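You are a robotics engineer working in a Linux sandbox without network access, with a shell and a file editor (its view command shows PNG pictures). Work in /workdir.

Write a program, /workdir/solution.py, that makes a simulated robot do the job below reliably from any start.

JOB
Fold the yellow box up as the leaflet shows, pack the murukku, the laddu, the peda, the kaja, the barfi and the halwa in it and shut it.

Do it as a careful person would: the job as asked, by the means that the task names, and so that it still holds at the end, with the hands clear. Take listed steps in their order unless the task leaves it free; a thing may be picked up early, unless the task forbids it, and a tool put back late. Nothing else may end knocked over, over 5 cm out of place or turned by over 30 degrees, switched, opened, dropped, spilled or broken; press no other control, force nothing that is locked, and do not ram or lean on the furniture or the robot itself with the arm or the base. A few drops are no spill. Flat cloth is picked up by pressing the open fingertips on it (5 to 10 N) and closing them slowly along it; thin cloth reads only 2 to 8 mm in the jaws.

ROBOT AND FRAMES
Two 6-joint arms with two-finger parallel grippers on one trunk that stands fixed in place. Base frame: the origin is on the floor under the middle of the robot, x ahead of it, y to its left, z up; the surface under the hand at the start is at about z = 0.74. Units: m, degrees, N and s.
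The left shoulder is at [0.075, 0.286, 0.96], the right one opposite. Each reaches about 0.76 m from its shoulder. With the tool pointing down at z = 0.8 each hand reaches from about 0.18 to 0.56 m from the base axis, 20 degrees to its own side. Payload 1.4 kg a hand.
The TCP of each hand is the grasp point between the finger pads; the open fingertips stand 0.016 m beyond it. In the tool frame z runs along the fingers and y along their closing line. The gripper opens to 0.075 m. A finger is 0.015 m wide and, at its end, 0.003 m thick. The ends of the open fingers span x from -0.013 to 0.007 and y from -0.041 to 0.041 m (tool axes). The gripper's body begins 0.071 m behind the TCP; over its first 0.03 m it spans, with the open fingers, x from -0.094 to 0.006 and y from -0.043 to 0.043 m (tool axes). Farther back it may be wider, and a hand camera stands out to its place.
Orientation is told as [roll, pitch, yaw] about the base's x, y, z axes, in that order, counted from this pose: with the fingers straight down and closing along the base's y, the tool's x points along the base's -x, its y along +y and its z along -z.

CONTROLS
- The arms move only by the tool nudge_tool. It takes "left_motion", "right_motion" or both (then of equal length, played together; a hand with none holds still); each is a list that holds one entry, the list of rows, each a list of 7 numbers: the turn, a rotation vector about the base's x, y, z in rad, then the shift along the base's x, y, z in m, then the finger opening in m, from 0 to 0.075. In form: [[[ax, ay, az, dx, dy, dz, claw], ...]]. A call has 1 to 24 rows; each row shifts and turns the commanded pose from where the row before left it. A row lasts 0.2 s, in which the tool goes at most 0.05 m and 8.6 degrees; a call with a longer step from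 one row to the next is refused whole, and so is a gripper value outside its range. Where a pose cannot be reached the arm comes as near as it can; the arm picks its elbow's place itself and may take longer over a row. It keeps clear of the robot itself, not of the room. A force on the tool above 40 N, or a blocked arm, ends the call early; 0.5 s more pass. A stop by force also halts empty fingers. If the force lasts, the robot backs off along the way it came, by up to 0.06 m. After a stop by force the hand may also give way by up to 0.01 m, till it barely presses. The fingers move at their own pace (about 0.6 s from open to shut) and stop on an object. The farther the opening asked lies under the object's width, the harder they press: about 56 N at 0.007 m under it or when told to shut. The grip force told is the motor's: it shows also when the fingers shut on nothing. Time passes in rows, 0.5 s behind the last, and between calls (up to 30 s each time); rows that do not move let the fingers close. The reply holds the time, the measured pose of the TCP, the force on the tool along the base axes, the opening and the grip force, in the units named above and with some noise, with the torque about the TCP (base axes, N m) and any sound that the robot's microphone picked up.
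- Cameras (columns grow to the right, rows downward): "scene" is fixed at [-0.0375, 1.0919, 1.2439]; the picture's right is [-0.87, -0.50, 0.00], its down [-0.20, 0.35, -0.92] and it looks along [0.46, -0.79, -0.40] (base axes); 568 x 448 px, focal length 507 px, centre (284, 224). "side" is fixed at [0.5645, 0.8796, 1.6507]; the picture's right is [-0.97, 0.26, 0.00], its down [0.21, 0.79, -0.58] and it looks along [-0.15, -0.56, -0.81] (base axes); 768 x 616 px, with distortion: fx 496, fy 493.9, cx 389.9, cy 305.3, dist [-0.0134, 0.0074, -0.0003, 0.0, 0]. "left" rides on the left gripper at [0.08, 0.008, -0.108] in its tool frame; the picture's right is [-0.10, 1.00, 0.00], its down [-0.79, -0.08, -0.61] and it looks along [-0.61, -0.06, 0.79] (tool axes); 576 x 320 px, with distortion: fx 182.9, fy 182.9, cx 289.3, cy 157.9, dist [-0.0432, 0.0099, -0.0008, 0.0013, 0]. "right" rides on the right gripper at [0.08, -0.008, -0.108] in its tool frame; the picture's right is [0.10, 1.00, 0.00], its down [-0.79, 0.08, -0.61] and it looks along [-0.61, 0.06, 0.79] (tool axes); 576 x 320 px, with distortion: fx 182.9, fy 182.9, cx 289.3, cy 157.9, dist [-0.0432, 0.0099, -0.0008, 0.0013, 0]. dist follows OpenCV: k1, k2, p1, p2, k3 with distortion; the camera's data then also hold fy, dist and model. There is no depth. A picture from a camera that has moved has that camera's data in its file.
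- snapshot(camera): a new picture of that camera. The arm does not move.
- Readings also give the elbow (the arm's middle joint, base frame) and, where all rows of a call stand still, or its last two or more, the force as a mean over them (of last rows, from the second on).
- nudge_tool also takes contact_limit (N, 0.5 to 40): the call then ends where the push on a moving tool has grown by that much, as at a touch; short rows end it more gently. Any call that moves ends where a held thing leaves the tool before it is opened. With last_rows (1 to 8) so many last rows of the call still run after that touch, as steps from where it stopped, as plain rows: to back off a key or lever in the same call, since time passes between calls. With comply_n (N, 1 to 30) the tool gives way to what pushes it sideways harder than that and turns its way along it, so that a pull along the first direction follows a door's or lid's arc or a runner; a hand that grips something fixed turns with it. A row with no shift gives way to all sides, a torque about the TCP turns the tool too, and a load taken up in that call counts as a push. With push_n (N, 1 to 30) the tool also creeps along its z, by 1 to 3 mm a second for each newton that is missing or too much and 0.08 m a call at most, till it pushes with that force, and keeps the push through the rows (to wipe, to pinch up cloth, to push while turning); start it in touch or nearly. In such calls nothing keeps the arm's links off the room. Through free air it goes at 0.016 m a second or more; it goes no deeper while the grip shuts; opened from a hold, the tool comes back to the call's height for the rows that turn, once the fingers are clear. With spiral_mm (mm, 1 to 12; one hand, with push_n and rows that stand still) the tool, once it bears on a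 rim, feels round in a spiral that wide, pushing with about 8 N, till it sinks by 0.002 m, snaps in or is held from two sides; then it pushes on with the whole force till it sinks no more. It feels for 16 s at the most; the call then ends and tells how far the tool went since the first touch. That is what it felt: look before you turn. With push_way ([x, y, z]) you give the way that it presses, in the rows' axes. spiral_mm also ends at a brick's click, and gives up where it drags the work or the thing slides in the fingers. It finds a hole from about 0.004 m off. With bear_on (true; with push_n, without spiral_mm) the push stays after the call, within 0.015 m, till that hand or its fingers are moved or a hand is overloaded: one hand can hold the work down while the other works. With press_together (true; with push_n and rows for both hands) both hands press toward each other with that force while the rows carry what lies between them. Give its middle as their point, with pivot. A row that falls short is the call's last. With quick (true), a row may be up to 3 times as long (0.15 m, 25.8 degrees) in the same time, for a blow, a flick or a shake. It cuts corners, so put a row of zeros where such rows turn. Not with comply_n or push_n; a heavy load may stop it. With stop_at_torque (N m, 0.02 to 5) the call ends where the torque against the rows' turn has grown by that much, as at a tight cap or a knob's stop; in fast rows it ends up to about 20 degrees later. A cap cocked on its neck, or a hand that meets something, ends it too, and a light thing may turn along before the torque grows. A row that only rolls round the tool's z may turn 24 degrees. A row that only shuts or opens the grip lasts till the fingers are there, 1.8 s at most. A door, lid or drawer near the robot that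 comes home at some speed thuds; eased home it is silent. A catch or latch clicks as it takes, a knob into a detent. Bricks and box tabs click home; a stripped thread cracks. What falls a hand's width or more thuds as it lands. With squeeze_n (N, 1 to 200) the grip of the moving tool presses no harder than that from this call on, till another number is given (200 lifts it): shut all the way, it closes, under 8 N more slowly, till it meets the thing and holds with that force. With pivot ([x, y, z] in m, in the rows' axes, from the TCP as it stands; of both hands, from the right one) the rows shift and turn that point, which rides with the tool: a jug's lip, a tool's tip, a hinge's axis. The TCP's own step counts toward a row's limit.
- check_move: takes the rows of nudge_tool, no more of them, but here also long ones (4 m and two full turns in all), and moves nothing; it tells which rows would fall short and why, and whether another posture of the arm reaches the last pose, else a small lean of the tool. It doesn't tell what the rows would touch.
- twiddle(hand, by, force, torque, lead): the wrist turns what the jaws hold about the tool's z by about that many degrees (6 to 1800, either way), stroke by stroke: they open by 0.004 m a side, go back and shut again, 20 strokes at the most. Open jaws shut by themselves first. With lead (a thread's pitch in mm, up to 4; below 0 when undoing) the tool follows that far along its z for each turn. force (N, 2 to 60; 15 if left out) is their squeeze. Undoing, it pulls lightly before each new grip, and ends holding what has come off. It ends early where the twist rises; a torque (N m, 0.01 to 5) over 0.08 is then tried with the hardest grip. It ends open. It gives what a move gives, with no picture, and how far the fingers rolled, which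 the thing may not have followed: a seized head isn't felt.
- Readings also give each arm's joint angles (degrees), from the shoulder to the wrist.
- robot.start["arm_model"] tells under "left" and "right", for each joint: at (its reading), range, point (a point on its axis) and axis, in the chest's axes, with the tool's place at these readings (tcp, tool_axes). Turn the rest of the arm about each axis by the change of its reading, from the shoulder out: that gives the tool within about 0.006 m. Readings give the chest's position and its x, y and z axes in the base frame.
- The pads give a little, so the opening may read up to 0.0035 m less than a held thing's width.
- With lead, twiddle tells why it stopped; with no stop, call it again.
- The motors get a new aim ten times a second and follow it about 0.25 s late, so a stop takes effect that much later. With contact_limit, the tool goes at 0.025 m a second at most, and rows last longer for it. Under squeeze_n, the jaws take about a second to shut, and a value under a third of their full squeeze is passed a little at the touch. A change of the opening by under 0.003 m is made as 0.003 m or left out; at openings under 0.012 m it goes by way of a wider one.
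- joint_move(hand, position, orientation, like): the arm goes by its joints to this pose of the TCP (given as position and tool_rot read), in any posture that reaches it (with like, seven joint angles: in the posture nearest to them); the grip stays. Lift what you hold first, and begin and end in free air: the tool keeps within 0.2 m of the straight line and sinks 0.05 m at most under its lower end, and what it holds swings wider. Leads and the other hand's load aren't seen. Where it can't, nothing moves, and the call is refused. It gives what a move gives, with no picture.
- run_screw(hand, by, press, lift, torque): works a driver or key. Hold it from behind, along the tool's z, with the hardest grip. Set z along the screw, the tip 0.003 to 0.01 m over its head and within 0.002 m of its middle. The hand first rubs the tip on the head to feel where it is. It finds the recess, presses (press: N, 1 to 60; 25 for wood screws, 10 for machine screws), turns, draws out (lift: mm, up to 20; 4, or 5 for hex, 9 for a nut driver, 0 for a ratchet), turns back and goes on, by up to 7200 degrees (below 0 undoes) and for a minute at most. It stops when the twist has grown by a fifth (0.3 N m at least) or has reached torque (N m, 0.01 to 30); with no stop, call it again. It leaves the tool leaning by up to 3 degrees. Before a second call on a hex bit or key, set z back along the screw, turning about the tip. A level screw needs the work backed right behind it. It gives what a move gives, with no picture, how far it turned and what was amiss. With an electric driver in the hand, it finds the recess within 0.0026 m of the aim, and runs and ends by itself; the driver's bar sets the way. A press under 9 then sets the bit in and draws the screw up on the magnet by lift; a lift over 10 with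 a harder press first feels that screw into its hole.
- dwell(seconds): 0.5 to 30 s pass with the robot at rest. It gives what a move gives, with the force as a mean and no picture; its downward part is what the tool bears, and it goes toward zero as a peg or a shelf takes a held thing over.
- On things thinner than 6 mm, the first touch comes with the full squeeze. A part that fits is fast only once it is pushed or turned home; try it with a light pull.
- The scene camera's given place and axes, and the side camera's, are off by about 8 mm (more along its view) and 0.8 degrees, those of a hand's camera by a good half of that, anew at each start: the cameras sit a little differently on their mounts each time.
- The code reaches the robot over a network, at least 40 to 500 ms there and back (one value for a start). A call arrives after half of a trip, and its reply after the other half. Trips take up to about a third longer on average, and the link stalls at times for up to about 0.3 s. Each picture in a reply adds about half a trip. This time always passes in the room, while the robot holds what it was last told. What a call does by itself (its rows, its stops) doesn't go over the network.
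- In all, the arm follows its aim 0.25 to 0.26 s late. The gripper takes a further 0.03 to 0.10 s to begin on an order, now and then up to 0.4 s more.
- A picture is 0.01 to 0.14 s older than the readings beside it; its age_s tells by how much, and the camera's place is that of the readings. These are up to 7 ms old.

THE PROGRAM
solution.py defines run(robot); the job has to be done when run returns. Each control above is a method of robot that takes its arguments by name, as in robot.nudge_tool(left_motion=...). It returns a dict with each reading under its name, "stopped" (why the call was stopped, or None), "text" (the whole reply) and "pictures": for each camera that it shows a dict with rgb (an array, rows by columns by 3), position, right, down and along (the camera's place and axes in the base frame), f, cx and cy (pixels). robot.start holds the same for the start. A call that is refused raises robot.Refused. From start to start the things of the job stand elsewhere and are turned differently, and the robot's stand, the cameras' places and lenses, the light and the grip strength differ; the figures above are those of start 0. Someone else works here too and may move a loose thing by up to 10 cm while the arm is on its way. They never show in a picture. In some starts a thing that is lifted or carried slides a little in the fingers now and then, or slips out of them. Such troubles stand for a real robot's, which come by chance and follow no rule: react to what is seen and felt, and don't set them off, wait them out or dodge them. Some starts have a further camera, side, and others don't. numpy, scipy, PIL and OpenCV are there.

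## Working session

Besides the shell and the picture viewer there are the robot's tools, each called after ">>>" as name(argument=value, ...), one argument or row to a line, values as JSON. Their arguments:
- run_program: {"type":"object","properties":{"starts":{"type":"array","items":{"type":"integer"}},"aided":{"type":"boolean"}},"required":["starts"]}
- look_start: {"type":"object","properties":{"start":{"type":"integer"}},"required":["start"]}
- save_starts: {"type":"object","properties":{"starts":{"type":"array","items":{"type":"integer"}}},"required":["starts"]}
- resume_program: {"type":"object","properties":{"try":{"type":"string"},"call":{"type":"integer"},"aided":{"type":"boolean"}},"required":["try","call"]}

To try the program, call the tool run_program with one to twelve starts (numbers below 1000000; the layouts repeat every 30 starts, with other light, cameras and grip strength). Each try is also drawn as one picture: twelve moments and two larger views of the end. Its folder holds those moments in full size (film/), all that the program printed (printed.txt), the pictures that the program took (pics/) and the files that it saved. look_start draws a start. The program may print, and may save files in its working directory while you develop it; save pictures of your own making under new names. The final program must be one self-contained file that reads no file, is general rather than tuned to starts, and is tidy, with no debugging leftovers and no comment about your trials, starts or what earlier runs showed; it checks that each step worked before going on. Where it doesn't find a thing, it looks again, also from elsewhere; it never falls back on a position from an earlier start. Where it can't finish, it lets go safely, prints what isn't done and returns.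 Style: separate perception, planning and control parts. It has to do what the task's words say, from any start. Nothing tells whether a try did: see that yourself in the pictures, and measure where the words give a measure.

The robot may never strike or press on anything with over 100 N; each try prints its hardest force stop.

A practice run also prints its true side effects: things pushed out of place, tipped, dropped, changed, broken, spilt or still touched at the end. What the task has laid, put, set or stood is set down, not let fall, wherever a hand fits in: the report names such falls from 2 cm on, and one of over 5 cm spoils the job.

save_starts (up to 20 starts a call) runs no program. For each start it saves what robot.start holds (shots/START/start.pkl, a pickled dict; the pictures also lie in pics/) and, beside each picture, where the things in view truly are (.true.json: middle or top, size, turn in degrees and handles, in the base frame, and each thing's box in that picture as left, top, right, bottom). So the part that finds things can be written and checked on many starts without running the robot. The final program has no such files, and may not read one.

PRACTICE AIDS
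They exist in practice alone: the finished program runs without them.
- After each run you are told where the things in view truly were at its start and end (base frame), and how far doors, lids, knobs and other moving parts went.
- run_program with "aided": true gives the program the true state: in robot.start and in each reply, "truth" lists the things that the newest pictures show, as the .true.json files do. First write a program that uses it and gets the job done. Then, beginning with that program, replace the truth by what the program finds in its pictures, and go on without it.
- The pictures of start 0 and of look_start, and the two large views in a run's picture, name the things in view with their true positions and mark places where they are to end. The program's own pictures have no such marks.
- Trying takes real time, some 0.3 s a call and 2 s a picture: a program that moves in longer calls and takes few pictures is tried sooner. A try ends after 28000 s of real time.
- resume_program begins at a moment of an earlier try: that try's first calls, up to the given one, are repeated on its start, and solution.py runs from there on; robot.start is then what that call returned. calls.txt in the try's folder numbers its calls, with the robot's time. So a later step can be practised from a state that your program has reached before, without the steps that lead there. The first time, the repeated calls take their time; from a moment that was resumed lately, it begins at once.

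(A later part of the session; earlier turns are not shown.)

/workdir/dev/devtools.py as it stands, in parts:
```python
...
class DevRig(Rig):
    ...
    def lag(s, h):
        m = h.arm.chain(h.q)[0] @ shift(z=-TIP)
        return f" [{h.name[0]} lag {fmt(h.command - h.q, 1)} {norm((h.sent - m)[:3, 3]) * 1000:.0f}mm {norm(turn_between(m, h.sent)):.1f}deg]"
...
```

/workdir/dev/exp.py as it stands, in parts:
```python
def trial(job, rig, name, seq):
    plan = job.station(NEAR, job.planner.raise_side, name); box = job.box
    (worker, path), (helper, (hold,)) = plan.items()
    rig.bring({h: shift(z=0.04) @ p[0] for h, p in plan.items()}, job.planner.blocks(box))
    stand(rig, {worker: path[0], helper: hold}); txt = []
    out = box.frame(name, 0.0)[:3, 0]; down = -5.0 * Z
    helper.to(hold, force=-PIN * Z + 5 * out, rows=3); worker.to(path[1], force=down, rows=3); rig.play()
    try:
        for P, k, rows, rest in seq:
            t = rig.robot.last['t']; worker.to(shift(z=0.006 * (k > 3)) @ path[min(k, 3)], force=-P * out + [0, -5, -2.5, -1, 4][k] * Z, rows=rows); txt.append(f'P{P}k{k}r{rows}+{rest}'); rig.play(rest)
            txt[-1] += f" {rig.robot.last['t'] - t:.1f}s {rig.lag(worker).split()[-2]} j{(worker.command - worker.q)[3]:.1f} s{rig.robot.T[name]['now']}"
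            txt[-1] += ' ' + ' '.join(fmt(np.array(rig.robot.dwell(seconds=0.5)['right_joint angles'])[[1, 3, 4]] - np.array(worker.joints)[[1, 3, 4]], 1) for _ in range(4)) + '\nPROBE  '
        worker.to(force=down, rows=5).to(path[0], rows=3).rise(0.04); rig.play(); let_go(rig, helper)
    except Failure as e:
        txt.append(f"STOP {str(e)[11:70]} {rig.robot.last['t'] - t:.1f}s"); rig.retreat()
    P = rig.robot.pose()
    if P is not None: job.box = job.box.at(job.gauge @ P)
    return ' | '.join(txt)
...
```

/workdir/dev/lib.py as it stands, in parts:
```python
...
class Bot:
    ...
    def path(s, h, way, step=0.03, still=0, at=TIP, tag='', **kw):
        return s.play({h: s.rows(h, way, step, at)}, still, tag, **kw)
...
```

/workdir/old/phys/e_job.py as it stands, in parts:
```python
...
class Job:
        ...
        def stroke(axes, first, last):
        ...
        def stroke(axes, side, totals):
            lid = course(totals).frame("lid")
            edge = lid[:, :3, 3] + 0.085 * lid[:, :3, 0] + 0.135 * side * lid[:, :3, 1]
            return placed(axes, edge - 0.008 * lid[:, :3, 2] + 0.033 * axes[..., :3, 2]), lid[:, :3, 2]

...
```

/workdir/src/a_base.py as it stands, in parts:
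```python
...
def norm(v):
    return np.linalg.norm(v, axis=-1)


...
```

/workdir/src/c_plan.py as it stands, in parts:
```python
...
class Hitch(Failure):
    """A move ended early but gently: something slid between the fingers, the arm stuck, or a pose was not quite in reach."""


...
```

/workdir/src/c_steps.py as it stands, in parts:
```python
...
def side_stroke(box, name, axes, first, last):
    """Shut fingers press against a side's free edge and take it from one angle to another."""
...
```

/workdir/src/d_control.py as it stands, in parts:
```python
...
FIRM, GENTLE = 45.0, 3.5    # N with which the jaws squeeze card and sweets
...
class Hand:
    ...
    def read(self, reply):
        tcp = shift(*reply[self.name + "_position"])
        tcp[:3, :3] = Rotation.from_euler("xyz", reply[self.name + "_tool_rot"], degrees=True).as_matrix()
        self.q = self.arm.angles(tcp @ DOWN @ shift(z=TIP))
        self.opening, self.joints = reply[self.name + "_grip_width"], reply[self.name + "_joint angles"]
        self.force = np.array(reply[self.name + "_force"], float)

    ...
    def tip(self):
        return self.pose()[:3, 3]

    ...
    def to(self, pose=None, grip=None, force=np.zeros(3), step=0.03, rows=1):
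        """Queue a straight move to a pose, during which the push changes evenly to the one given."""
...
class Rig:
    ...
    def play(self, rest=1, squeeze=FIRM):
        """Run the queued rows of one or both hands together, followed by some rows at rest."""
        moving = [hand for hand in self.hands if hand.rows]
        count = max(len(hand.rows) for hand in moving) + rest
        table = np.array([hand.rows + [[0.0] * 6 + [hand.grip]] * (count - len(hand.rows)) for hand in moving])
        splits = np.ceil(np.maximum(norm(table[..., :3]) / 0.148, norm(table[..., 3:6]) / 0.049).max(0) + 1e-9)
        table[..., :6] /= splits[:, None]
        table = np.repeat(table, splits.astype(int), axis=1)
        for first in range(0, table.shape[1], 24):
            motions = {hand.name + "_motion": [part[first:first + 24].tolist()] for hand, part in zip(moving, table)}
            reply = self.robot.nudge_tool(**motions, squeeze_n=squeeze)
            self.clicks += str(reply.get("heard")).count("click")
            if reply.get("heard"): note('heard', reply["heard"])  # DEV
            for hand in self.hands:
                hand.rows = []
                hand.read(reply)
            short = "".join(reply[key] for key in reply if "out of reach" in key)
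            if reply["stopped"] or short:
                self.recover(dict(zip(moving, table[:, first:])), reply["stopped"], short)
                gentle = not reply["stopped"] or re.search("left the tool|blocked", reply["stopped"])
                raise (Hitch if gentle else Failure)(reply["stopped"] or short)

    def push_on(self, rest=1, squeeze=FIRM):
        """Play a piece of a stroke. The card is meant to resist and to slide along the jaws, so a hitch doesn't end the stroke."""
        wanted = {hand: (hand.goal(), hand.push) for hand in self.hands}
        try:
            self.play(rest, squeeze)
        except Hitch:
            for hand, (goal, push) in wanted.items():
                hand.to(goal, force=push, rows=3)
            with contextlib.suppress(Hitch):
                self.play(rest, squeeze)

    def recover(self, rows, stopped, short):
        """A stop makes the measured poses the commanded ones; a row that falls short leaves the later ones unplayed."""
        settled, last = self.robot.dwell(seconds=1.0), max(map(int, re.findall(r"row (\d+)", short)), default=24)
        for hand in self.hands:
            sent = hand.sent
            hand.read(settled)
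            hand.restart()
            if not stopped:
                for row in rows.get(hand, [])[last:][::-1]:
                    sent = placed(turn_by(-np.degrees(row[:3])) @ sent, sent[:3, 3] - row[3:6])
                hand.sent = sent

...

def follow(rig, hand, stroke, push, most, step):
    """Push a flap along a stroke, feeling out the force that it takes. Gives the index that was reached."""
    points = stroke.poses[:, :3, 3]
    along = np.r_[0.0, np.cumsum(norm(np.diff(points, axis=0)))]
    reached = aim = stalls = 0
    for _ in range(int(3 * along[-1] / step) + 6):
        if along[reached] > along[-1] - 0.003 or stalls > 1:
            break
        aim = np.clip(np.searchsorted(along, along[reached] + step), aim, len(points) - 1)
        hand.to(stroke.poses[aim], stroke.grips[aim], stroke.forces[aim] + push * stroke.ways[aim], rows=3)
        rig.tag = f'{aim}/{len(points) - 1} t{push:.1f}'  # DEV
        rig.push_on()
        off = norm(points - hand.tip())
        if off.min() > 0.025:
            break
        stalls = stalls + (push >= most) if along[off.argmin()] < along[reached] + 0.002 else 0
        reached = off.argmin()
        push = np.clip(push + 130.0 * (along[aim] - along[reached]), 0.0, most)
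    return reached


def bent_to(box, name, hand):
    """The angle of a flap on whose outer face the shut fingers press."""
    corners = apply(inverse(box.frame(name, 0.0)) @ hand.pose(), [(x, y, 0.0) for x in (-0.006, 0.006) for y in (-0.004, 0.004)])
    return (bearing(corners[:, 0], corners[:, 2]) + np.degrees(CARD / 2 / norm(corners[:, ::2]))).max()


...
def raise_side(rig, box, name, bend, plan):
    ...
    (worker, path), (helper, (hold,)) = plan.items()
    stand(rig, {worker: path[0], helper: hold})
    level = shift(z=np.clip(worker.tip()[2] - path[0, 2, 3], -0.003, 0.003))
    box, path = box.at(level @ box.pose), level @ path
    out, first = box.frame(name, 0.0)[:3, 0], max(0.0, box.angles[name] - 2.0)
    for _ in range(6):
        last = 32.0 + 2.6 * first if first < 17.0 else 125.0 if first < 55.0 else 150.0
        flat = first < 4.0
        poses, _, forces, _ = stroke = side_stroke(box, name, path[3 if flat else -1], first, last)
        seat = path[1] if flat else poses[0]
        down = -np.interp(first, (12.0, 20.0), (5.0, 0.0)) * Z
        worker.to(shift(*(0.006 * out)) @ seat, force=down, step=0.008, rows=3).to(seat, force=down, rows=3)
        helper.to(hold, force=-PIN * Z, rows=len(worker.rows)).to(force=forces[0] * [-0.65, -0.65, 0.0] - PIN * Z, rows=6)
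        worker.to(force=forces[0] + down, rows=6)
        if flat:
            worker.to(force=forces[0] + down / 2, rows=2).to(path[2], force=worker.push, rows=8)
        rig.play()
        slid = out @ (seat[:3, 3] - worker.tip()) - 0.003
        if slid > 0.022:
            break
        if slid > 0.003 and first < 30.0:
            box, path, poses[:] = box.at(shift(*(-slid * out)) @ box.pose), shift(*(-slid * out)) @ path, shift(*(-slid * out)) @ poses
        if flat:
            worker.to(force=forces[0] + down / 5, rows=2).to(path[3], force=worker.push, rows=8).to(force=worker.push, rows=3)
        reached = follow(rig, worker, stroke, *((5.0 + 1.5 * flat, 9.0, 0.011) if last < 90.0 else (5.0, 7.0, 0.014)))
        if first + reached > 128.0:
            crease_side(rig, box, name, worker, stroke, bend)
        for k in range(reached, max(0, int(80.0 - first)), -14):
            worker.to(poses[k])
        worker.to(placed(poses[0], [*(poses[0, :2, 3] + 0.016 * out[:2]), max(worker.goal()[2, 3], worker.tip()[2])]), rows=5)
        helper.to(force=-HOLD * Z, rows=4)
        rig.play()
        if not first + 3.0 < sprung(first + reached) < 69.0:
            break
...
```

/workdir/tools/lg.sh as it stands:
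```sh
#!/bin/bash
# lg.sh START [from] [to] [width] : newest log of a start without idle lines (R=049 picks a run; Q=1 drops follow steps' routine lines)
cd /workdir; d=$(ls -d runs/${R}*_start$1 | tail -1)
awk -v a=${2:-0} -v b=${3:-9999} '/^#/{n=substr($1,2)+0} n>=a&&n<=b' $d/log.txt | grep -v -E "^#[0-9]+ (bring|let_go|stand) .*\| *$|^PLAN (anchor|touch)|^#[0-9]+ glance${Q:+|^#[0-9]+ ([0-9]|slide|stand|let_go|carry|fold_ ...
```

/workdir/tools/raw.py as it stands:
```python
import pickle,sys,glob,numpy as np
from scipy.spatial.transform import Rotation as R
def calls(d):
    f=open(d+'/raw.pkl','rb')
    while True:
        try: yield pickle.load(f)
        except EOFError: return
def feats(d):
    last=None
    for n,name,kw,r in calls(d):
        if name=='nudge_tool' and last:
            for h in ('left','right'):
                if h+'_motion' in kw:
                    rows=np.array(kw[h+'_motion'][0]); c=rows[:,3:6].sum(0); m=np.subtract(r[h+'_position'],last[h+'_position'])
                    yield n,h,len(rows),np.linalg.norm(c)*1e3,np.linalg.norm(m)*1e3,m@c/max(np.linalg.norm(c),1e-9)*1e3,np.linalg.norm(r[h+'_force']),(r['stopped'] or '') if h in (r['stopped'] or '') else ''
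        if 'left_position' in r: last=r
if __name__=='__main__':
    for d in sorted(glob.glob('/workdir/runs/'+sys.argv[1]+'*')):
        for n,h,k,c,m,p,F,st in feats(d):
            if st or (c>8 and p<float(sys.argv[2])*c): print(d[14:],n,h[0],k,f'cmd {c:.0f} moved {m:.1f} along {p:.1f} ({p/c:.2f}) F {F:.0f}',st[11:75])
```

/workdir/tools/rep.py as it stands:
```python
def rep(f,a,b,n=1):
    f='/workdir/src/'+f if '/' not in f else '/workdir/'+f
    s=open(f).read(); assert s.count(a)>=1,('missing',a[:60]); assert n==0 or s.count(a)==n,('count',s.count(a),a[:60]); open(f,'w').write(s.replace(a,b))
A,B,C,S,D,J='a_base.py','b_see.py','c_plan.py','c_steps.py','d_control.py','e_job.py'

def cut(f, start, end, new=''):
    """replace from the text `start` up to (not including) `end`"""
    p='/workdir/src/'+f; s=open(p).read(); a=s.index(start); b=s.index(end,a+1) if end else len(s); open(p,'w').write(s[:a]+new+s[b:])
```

```bash
cd /workdir; cat > /tmp/j.py <<'E'
import sys; sys.path.insert(0,'/workdir/tools')
from raw import *
out=[]
for d in sorted(glob.glob('/workdir/runs/08[3-6]*')):
    cmd={}; last=None
    for n,name,kw,r in calls(d):
        if name=='joint_move': cmd[kw['hand']]=np.array(kw['position'])
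        if name=='nudge_tool':
            h='right'
            if h+'_motion' in kw and h in cmd:
                rows=np.array(kw[h+'_motion'][0]); c=rows[:,3:6].sum(0); lag0=cmd[h]-last[h+'_position']; cmd[h]=cmd[h]+c; lag=cmd[h]-r[h+'_position']; F=np.array(r[h+'_force']); N=np.linalg.norm
                rest=len(rows)-1-np.flatnonzero(np.abs(np.r_[np.ones((1,7)),rows][:,:6]).sum(1)>1e-9)[-1]+1
                if N(lag)>0.02 or r['stopped']: out.append(f"{d[14:17]} {n:3d} rows {len(rows):2d} rest {rest:2d} cmd {N(c)*1e3:3.0f} rot {np.degrees(N(rows[:,:3].sum(0))):2.0f} lag {N(lag0)*1e3:3.0f}->{N(lag)*1e3:3.0f} z{lag[2]*1e3:4.0f} along {lag@c/max(N(c),1e-9)*1e3:4.0f} F {N(F):2.0f} Fd {-F@c/max(N(c),1e-9):3.0f} dt {r['t']-last['t']-0.2*len(rows):.1f} {'BLOCK' + '*'*('hand on' in r['stopped']) if r['stopped'] else ''}")
            if r['stopped']: cmd={}
        if 'left_position' in r: last=r
print('\n'.join(out))
E
python3 /tmp/j.py
```

```text
083  69 rows 12 rest  1 cmd  92 rot  3 lag   5-> 38 z -35 along   37 F  9 Fd   8 dt 2.0 
083  70 rows 23 rest  1 cmd 151 rot 33 lag  38->104 z  48 along  103 F  2 Fd   0 dt 1.4 BLOCK*
084  77 rows 12 rest  1 cmd  73 rot  4 lag   5-> 36 z -33 along   36 F  9 Fd   8 dt 0.9 
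084  78 rows  4 rest  1 cmd  21 rot  3 lag  36-> 21 z -21 along  -13 F  6 Fd  -0 dt 1.0 
084  79 rows  6 rest  0 cmd 128 rot 25 lag  21->101 z  42 along  100 F 13 Fd  10 dt 0.8 
084  80 rows  9 rest  1 cmd  13 rot 17 lag 101-> 91 z  35 along  -49 F  9 Fd  -2 dt 0.8 
084  81 rows  9 rest  1 cmd  17 rot 17 lag  91-> 85 z  42 along  -31 F 11 Fd -10 dt 0.9 
084  85 rows 12 rest  1 cmd  93 rot  7 lag  15-> 37 z -33 along   36 F  9 Fd   8 dt 1.0 
084  86 rows  4 rest  1 cmd  19 rot  2 lag  37-> 22 z -21 along  -17 F  5 Fd  -3 dt 0.8 
084  87 rows  7 rest  1 cmd 129 rot 25 lag  22->104 z  44 along  103 F 14 Fd  12 dt 0.9 
084  88 rows 11 rest  3 cmd  13 rot 16 lag 104-> 98 z  39 along  -58 F  3 Fd  -1 dt 1.3 BLOCK*
084  96 rows 12 rest  1 cmd  73 rot  4 lag   3-> 38 z -33 along   37 F 10 Fd  10 dt 1.0 
084  97 rows  4 rest  1 cmd  21 rot  3 lag  38-> 22 z -21 along  -16 F  6 Fd   1 dt 0.8 
084  98 rows 12 rest  6 cmd 129 rot 25 lag  22->103 z  43 along  101 F 14 Fd  12 dt 0.8 
084  99 rows 11 rest  3 cmd  13 rot 17 lag 103-> 98 z  38 along  -57 F  2 Fd  -1 dt 1.4 BLOCK*
084 107 rows 12 rest  1 cmd  73 rot  4 lag   5-> 38 z -34 along   37 F 12 Fd  12 dt 0.9 
084 108 rows  4 rest  1 cmd  22 rot  3 lag  38-> 22 z -21 along  -16 F  6 Fd  -2 dt 1.0 
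084 109 rows  7 rest  1 cmd  97 rot 19 lag  22-> 72 z  28 along   71 F 10 Fd   8 dt 0.8 
084 110 rows  9 rest  1 cmd  27 rot 17 lag  72-> 97 z  38 along   83 F  2 Fd  -1 dt 1.3 BLOCK*
084 118 rows 12 rest  1 cmd  74 rot  4 lag   5-> 39 z -35 along   38 F 11 Fd  11 dt 0.9 
084 119 rows  4 rest  1 cmd  22 rot  3 lag  39-> 22 z -21 along  -16 F  5 Fd  -0 dt 0.9 
084 120 rows 12 rest  6 cmd 105 rot 20 lag  22-> 77 z  27 along   75 F 10 Fd   9 dt 0.8 
084 121 rows 11 rest  3 cmd  15 rot 16 lag  77-> 68 z  23 along  -43 F  7 Fd  -1 dt 0.8 
084 122 rows 11 rest  3 cmd  14 rot 17 lag  68-> 63 z  28 along  -25 F  8 Fd  -8 dt 0.9 
084 126 rows 13 rest  1 cmd 105 rot  7 lag  14-> 39 z -34 along   38 F 12 Fd  12 dt 0.8 
084 127 rows  4 rest  1 cmd  22 rot  3 lag  39-> 22 z -21 along  -17 F  7 Fd  -0 dt 0.9 
084 128 rows 16 rest  0 cmd 119 rot 31 lag  22-> 90 z  34 along   88 F 10 Fd   5 dt 0.8 
084 129 rows  8 rest  0 cmd  18 rot 17 lag  90-> 89 z  43 along  -32 F  4 Fd  -2 dt 1.3 BLOCK*
084 137 rows 12 rest  1 cmd  74 rot  4 lag   4-> 40 z -35 along   38 F 10 Fd  10 dt 0.8 
084 138 rows  4 rest  1 cmd  22 rot  3 lag  40-> 22 z -21 along  -17 F  5 Fd   0 dt 0.8 
084 139 rows 17 rest  1 cmd 119 rot 31 lag  22-> 89 z  34 along   88 F 11 Fd   5 dt 0.9 
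084 140 rows  9 rest  1 cmd  18 rot 17 lag  89-> 88 z  43 along  -32 F  4 Fd  -2 dt 1.3 BLOCK*
085  71 rows 12 rest  1 cmd  72 rot  4 lag   6-> 38 z -34 along   37 F  9 Fd   9 dt 0.9 
085  72 rows  4 rest  1 cmd  20 rot  2 lag  38-> 24 z -22 along  -18 F  5 Fd  -3 dt 0.8 
085  73 rows  7 rest  1 cmd 127 rot 25 lag  24->100 z  39 along   99 F 12 Fd  10 dt 0.8 
085  74 rows  9 rest  1 cmd  15 rot 18 lag 100->108 z  50 along   35 F  1 Fd  -1 dt 1.4 BLOCK*
085  82 rows 12 rest  1 cmd  72 rot  4 lag   3-> 39 z -34 along   37 F  7 Fd   6 dt 0.9 
085  83 rows  4 rest  1 cmd  21 rot  3 lag  39-> 23 z -22 along  -16 F  7 Fd  -1 dt 0.9 
085  84 rows  7 rest  1 cmd 112 rot 22 lag  23-> 63 z  22 along   61 F  2 Fd  -1 dt 1.3 BLOCK
085  91 rows  4 rest  1 cmd  23 rot  4 lag  24-> 23 z  20 along  -12 F  4 Fd   2 dt 1.0 
085  92 rows 12 rest  1 cmd  92 rot  6 lag  23-> 39 z -34 along   37 F 10 Fd  10 dt 0.9 
085  93 rows  4 rest  1 cmd  20 rot  3 lag  39-> 23 z -22 along  -17 F  7 Fd  -0 dt 0.8 
085  94 rows  7 rest  1 cmd 105 rot 20 lag  23-> 79 z  31 along   77 F 11 Fd   9 dt 0.8 
085  95 rows  9 rest  1 cmd  14 rot 17 lag  79-> 79 z  36 along   18 F  6 Fd  -1 dt 0.8 
085  96 rows  9 rest  1 cmd  20 rot 18 lag  79-> 85 z  51 along   30 F  6 Fd  -2 dt 0.9 
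085  97 rows  4 rest  1 cmd  83 rot 11 lag  85->162 z 115 along  159 F  1 Fd  -1 dt 1.3 BLOCK*
085 105 rows 12 rest  1 cmd  73 rot  4 lag   4-> 39 z -35 along   38 F 10 Fd   9 dt 0.9 
085 106 rows  4 rest  1 cmd  22 rot  2 lag  39-> 22 z -22 along  -16 F  7 Fd  -0 dt 0.9 
085 107 rows  7 rest  1 cmd 106 rot 20 lag  22-> 79 z  32 along   78 F 10 Fd   8 dt 0.8 
085 108 rows  9 rest  1 cmd  13 rot 17 lag  79-> 78 z  36 along    7 F  6 Fd  -2 dt 0.8 
085 109 rows 15 rest  1 cmd  76 rot 24 lag  78->137 z  96 along  122 F  1 Fd  -1 dt 1.4 BLOCK*
085 117 rows 12 rest  1 cmd  73 rot  4 lag   3-> 40 z -35 along   38 F 12 Fd  11 dt 0.9 
085 118 rows  4 rest  1 cmd  21 rot  2 lag  40-> 23 z -22 along  -17 F  5 Fd  -1 dt 0.8 
085 121 rows  4 rest  1 cmd  61 rot  6 lag  19-> 25 z  24 along   25 F  2 Fd   2 dt 0.9 
086  76 rows 12 rest  1 cmd  74 rot  4 lag   3-> 40 z -35 along   39 F 10 Fd  10 dt 0.8 
086  77 rows  4 rest  1 cmd  22 rot  3 lag  40-> 22 z -21 along  -17 F  5 Fd  -2 dt 0.9 
086  78 rows  7 rest  1 cmd 129 rot 25 lag  22->104 z  44 along  103 F 11 Fd   8 dt 0.8 
086  83 rows 16 rest  8 cmd  13 rot 17 lag 104->102 z  47 along    9 F  9 Fd  -1 dt 0.9 
086  88 rows 16 rest  8 cmd  23 rot 18 lag 101->105 z  63 along   28 F  8 Fd  -4 dt 0.9 
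086  93 rows 11 rest  8 cmd  46 rot  3 lag 105-> 33 z  30 along   33 F  0 Fd  -0 dt 1.3 BLOCK
086 101 rows 12 rest  1 cmd  73 rot  4 lag   5-> 39 z -35 along   38 F  9 Fd   9 dt 0.9 
086 102 rows  4 rest  1 cmd  22 rot  3 lag  39-> 22 z -21 along  -16 F  6 Fd  -1 dt 0.8 
086 103 rows  7 rest  1 cmd 113 rot 22 lag  22-> 36 z  16 along   36 F  2 Fd   2 dt 0.9 
086 108 rows  9 rest  1 cmd  13 rot 17 lag  36-> 40 z  26 along   13 F  2 Fd   1 dt 0.8 
086 113 rows  9 rest  1 cmd  21 rot 18 lag  40-> 49 z  40 along   28 F  4 Fd   3 dt 0.9 
086 118 rows  4 rest  1 cmd  46 rot  3 lag  49-> 75 z  61 along   70 F  2 Fd  -0 dt 1.3 BLOCK*
```

```bash
cd /workdir; python3 - <<'E'
exec(open('/workdir/tools/rep.py').read())
cut(D,'''    def push_on(self''','''    def recover(self''','''    def push_on(self, rest=1, squeeze=FIRM):
        """Play a piece of a stroke, in which the card is meant to slide along the jaws. Tells whether the arm has kept up its push."""
        wanted = {hand: (hand.goal(), hand.push) for hand in self.hands}
        for again in (False, True):
            for hand, (goal, push) in wanted.items() if again else ():
                hand.to(goal, force=push, rows=3)
            try:
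                self.play(rest, squeeze)
                return True
            except Blocked:
                return False
            except Hitch:
                pass
        return True

''')
rep(D,'''                gentle = not reply["stopped"] or re.search("left the tool|blocked", reply["stopped"])
                raise (Hitch if gentle else Failure)(reply["stopped"] or short)
''','''                if not reply["stopped"] or "left the tool" in reply["stopped"]:
                    raise Hitch(reply["stopped"] or short)
                raise (Blocked if "blocked" in reply["stopped"] else Failure)(reply["stopped"])
''')
rep(C,'''    """A move ended early but gently: something slid between the fingers, the arm stuck, or a pose was not quite in reach."""
''','''    """A move ended early but gently: something slid between the fingers, or a pose was not quite in reach."""


class Blocked(Failure):
    """The arm stayed too far behind its command and has stopped pushing."""
''')
cut(D,'''def follow(rig''','''def bent_to''','''def follow(rig, hand, stroke, push, most, step, reached=0):
    """Push a flap on along a stroke, feeling out the force that it takes. Gives the index that was reached."""
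    points = stroke.poses[:, :3, 3]
    along = np.r_[0.0, np.cumsum(norm(np.diff(points, axis=0)))]
    aim = stalls = 0
    for _ in range(int(3 * along[-1] / step) + 6):
        aim = np.clip(np.searchsorted(along, along[reached] + step), aim, len(points) - 1)
        hand.to(stroke.poses[aim], stroke.grips[aim], stroke.forces[aim] + push * stroke.ways[aim], rows=3)
        rig.tag = f'{aim}/{len(points) - 1} t{push:.1f}'  # DEV
        pushing = rig.push_on()
        off = norm(points - hand.tip())
        if off.min() > 0.025:
            break
        stalls = stalls + (push >= most) if along[off.argmin()] < along[reached] + 0.002 else 0
        reached = off.argmin()
        if along[reached] > along[-1] - 0.003 or stalls > 1 or not pushing:
            break
        push = np.clip(push + 130.0 * (along[aim] - along[reached]), 0.0, most)
    return reached


''')
rep(D,'''        poses, _, forces, _ = stroke = side_stroke(''','''        poses, ways, forces, _ = stroke = side_stroke(''')
rep(D,'''        if flat:
            worker.to(force=forces[0] + down / 2, rows=2).to(path[2], force=worker.push, rows=8)
        rig.play()
''','''        rig.play()
''')
rep(D,'''            worker.to(force=forces[0] + down / 5, rows=2).to(path[3], force=worker.push, rows=8).to(force=worker.push, rows=3)
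        reached = follow(rig, worker, stroke, *((5.0 + 1.5 * flat, 9.0, 0.011) if last < 90.0 else (5.0, 7.0, 0.014)))
''','''            worker.to(force=forces[0] + down / 2).to(path[2], force=worker.push, rows=7).to(path[3], force=forces[0] + down / 5, rows=7)
            worker.to(poses[13], force=forces[13] + 6.5 * ways[13], rows=5)
            reached = follow(rig, worker, stroke, 6.5, 9.0, 0.011, 13)
        else:
            reached = follow(rig, worker, stroke, 5.0, *((9.0, 0.011) if last < 90.0 else (7.0, 0.014)))
''')
E
R=076 tools/lg.sh 50 257 412 190 | grep -v "bring\|glance" | grep -v "^#[0-9]* [0-9]*/[0-9]* t\|let_go\|stand\|retreat" | head -90
```

```text
#257 LOOK 323/386 357,253,0 e 0,-1,0 ls=79(-1) lbe=82(-2)
#257 DONE fold the left back ear t=465 real=526 cpu=46
PLAN tip the box r 2 -0.19
PLAN move the box l0:0.99 r31:0.90 gap 74
PLAN move the box l0:0.99 r31:0.90 gap 74
#262 carry l 103,99,36 e 4,-6,4 F -3,2,1 r 103,-110,36 e -4,-4,0 F -3,-5,0 | 457,239,-3 ls=92 rs=92
#263 carry l 103,121,86 e 1,-1,-2 F -1,-1,-1 r 103,-132,86 e 0,-3,0 F 0,0,-2
#267 LOOK 392/416 456,240,-3 e 0,0,0 ls=91(-1) rs=91(-0)
PLAN tip the box r 2 -0.27
PLAN move the box l0:0.99 r31:0.90 gap 90
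PLAN move the box l0:0.99 r31:0.90 gap 90
#272 carry l -3,117,36 e 0,-5,0 F 2,3,0 r 10,-93,36 e 0,-4,3 F -3,-7,-0 | 461,243,-1
#273 carry l -4,139,86 e 1,-1,-2 F 0,-1,-1 r 11,-115,86 e 1,-4,-2 F -1,0,-1
#277 LOOK 385/410 460,244,-1 e 0,0,1 ls=91(-1) rs=91(-0)
PLAN tip the box r 1 0.12
PLAN move the box l0:0.99 r31:0.90 gap 93
PLAN move the box l0:0.99 r31:0.90 gap 93
#282 carry l -34,95,36 e 5,-2,3 F 1,4,1 r 5,-111,36 e -2,-3,0 F 2,1,0 | 448,229,7
#283 carry l -38,117,86 e 1,-1,-1 F 0,0,-1 r 9,-133,86 e 1,-5,0 F -1,1,-2
#287 LOOK 393/411 446,230,7 e 0,-1,0 ls=91(-1) rs=92(-0)
PLAN tip the box r 1 0.12
PLAN move the box l0:0.99 r20:0.94 gap 89
PLAN move the box l0:0.99 r20:0.94 gap 89
#292 carry l -6,111,36 e 4,-4,2 F 2,3,0 r 5,-98,36 e 1,-3,6 F -4,-4,1 | 449,229,9
#293 carry l -7,133,86 e 2,-1,-1 F 0,0,-1 r 6,-120,86 e 1,-4,-1 F 0,1,-1
#297 LOOK 388/406 448,230,9 e 1,0,0 ls=91(-1) rs=92(+0)
#297 FAIL the box does not come to lie where the hands have room
#303 LOOK 374/386 448,231,9 e 0,0,0 
PLAN tip the box r 1 -0.03
#307 tip_over r -100,-67,11 e -8,-21,-10 F -7,-3,11 | 465,259,7 rbe=88
#308 tip_over r -83,-95,70 e 0,-3,0 F 2,3,-1 g34 | 473,263,8 lfe=85
#312 LOOK 404/429 472,264,8 e 0,-1,0 fw=-0(-0) ls=91(-1) lfe=85(-0) rs=91(-1) rfe=83(+1)
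#312 FAIL the front wall still lies flat, or an ear has come undone
#319 LOOK 358/374 471,264,8 e -1,0,0 
PLAN tip the box r 2 -1.12
PLAN move the box l18:0.95 r59:0.76 gap 104
PLAN move the box l2:0.98 r56:0.73 gap 164
#324 carry l -13,93,36 e 2,-7,-3 F 3,2,0 r -41,-112,36 e -3,0,1 F 2,0,-2 | 451,249,0
#325 carry l -10,115,86 e 1,-2,-3 F 0,0,-1 r -44,-134,86 e -1,-2,1 F 0,0,-2
#328 LOOK 372/386 449,250,0 e 0,-1,0 ls=91(-1) rs=91(-0)
PLAN tip the box r 2 -0.63
#332 STOP tip_over stopped in row 16 (right hand): the force on the tool passed its limit at 40 N (the readings are from after the stop); the commanded pose is now the measured one | 471,297
#332 FAIL stopped in row 16 (right hand): the force on the tool passed its limit at 40 N (the readings are from after the stop); t
#340 LOOK 388/415 470,299,-9 e 0,0,1 fw=-1(-1) ls=90(-1) lfe=85(-0) rs=91(-0) rfe=83(+1)
PLAN tip the box r 0 -0.37
PLAN move the box l0:0.95 r36:0.68 gap 74
PLAN move the box l31:0.82 r42:0.73 gap 90
#345 carry l -52,57,36 e -8,-4,-6 F 0,4,0 r 14,-139,36 e 3,2,-2 F 3,1,-2 | 445,256,11
#346 carry l -59,78,86 e -1,-2,-3 F 0,0,-2 r 21,-160,86 e -3,0,-4 F 0,1,-1
#350 LOOK 382/411 443,257,11 e -1,-1,1 ls=91(-1) rs=91(-1)
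PLAN tip the box r 0 0.07
#355 tip_over r -101,-53,10 e 2,-3,0 F -1,-2,8 g2 | 416,246,11 t49 fw=49 lfe=86 ls=89 rfe=85 rs=88
#356 tip_over r -85,-82,70 e -5,0,-7 F 2,2,-0 g34 | 444,261,12 fw=21 lfe=85 rfe=82 rs=86
#359 LOOK 376/405 443,262,12 e 0,-1,0 fw=20(-1) ls=88(-1) lfe=85(+0) rs=85(-1) rfe=81(-1)
PLAN move the box l16:0.91 r46:0.77 gap 129
#364 carry l 0,104,36 e 0,0,0 F 2,4,0 r 0,-105,36 e 1,0,0 F -2,-6,-1 | 444,260,11 fw=16 ls=91 rs=90
#365 carry l 0,126,86 e -1,-1,-3 F 0,0,-1 r 0,-127,86 e -2,2,-3 F -1,1,-2 | 444,259,11
#368 LOOK 395/410 442,260,11 e 0,0,0 ls=90(-1) rs=90(-0)
PLAN roll the front wall l29:0.58 r3882:0.04 gap 36
PLAN move the box l0:0.94 r41:0.78 gap 119
PLAN move the box l15:0.95 r42:0.76 gap 109
#372 carry l 21,94,36 e 6,2,3 F -2,4,0 r -19,-109,36 e -1,-1,-1 F 2,-1,0 | 450,248,-2 t1
#373 carry l 25,116,86 e 0,0,-3 F 0,0,-2 r -23,-131,86 e -1,1,-3 F -1,-1,-1 | 450,248,-2
#377 LOOK 357/374 448,249,-2 e -1,0,0 ls=90(-1) rs=90(-0)
PLAN roll the front wall l27:0.85 r3578:-0.18 gap 18
#383 hold_down r 5,-25,7 e -3,2,-1 F -2,-1,12
#384 roll_front l -195,0,12 e 2,1,0 F -7,1,1 r 5,-25,7 e -4,4,-1 F 4,-1,13 | 451,249,-2
#401 push_on l -81,0,11 e 6,1,2 F 2,0,3 g23 | fw=89 iw=63 wt=96
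#402 push_on l -81,0,11 e 2,0,3 F 3,0,2 g14 | iw=103 wt=71
#403 push_on l -83,0,11 e 2,0,3 F -1,0,1 g10 | 450,249,-2 fw=90 iw=108 wt=70
#404 push_on l -83,0,11 e 0,0,3 F -7,1,3 g9 | iw=106 wt=74
PLAN heard click, click
#405 push_on l -83,0,11 e 0,0,1 F 2,0,18 g9 | iw=100 wt=80
#406 roll_front l -83,0,81 e 1,0,0 F 0,0,-2 g60 r 5,-25,7 e -6,3,-2 F -4,-3,12 | iw=98 wt=81
#412 LOOK 360/373 447,251,-2 e -1,0,0 lbe=81 rbe=87(-1)
#412 DONE roll the front wall over t=803 real=855 cpu=96
PLAN lift the lid r48:-0.07 l459:0.33 gap 93
```

```bash
cd /workdir && wc -l src/*.py && cat tools/build.sh && cat tools/exp.sh && ls runs | tail -20
```

```text
   348 src/a_base.py
   359 src/b_see.py
   241 src/c_plan.py
   425 src/c_steps.py
   504 src/d_control.py
   369 src/e_job.py
  2246 total
#!/bin/bash
# final build: strips DEV lines
cd /workdir; python3 - <<'P'
import glob,re
parts=[''.join(l for l in open(f) if not l.rstrip().endswith('# DEV')).strip('\n') for f in sorted(glob.glob('src/[a-e]_*.py'))]
s=re.sub(r'\n{4,}','\n\n\n','\n\n\n'.join(parts))+'\n'
open('solution.py','w').write(s); exec(compile(s,'solution.py','exec'),{})
print(len(s.splitlines()),'lines; leftovers:',re.findall(r'.*(?:note\(|\.log =|os\.|sys\.|\.tag).*',s))
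P
#!/bin/bash
# exp.sh < body : builds a dev solution.py
cd /workdir; cat > dev/exp.py; cat src/[a-e]_*.py dev/devtools.py dev/exp.py > solution.py; python3 -c "exec(compile(open('solution.py').read(),'solution.py','exec'))"
076_start35
076_start37
076_start38
076_start40
076_start41
076_start48
076_start50
076_start51
076_start54
076_start56
077_start48
078_start48
079_start48
080_start48
081_start48
082_start48
083_start54
084_start54
085_start54
086_start54
```

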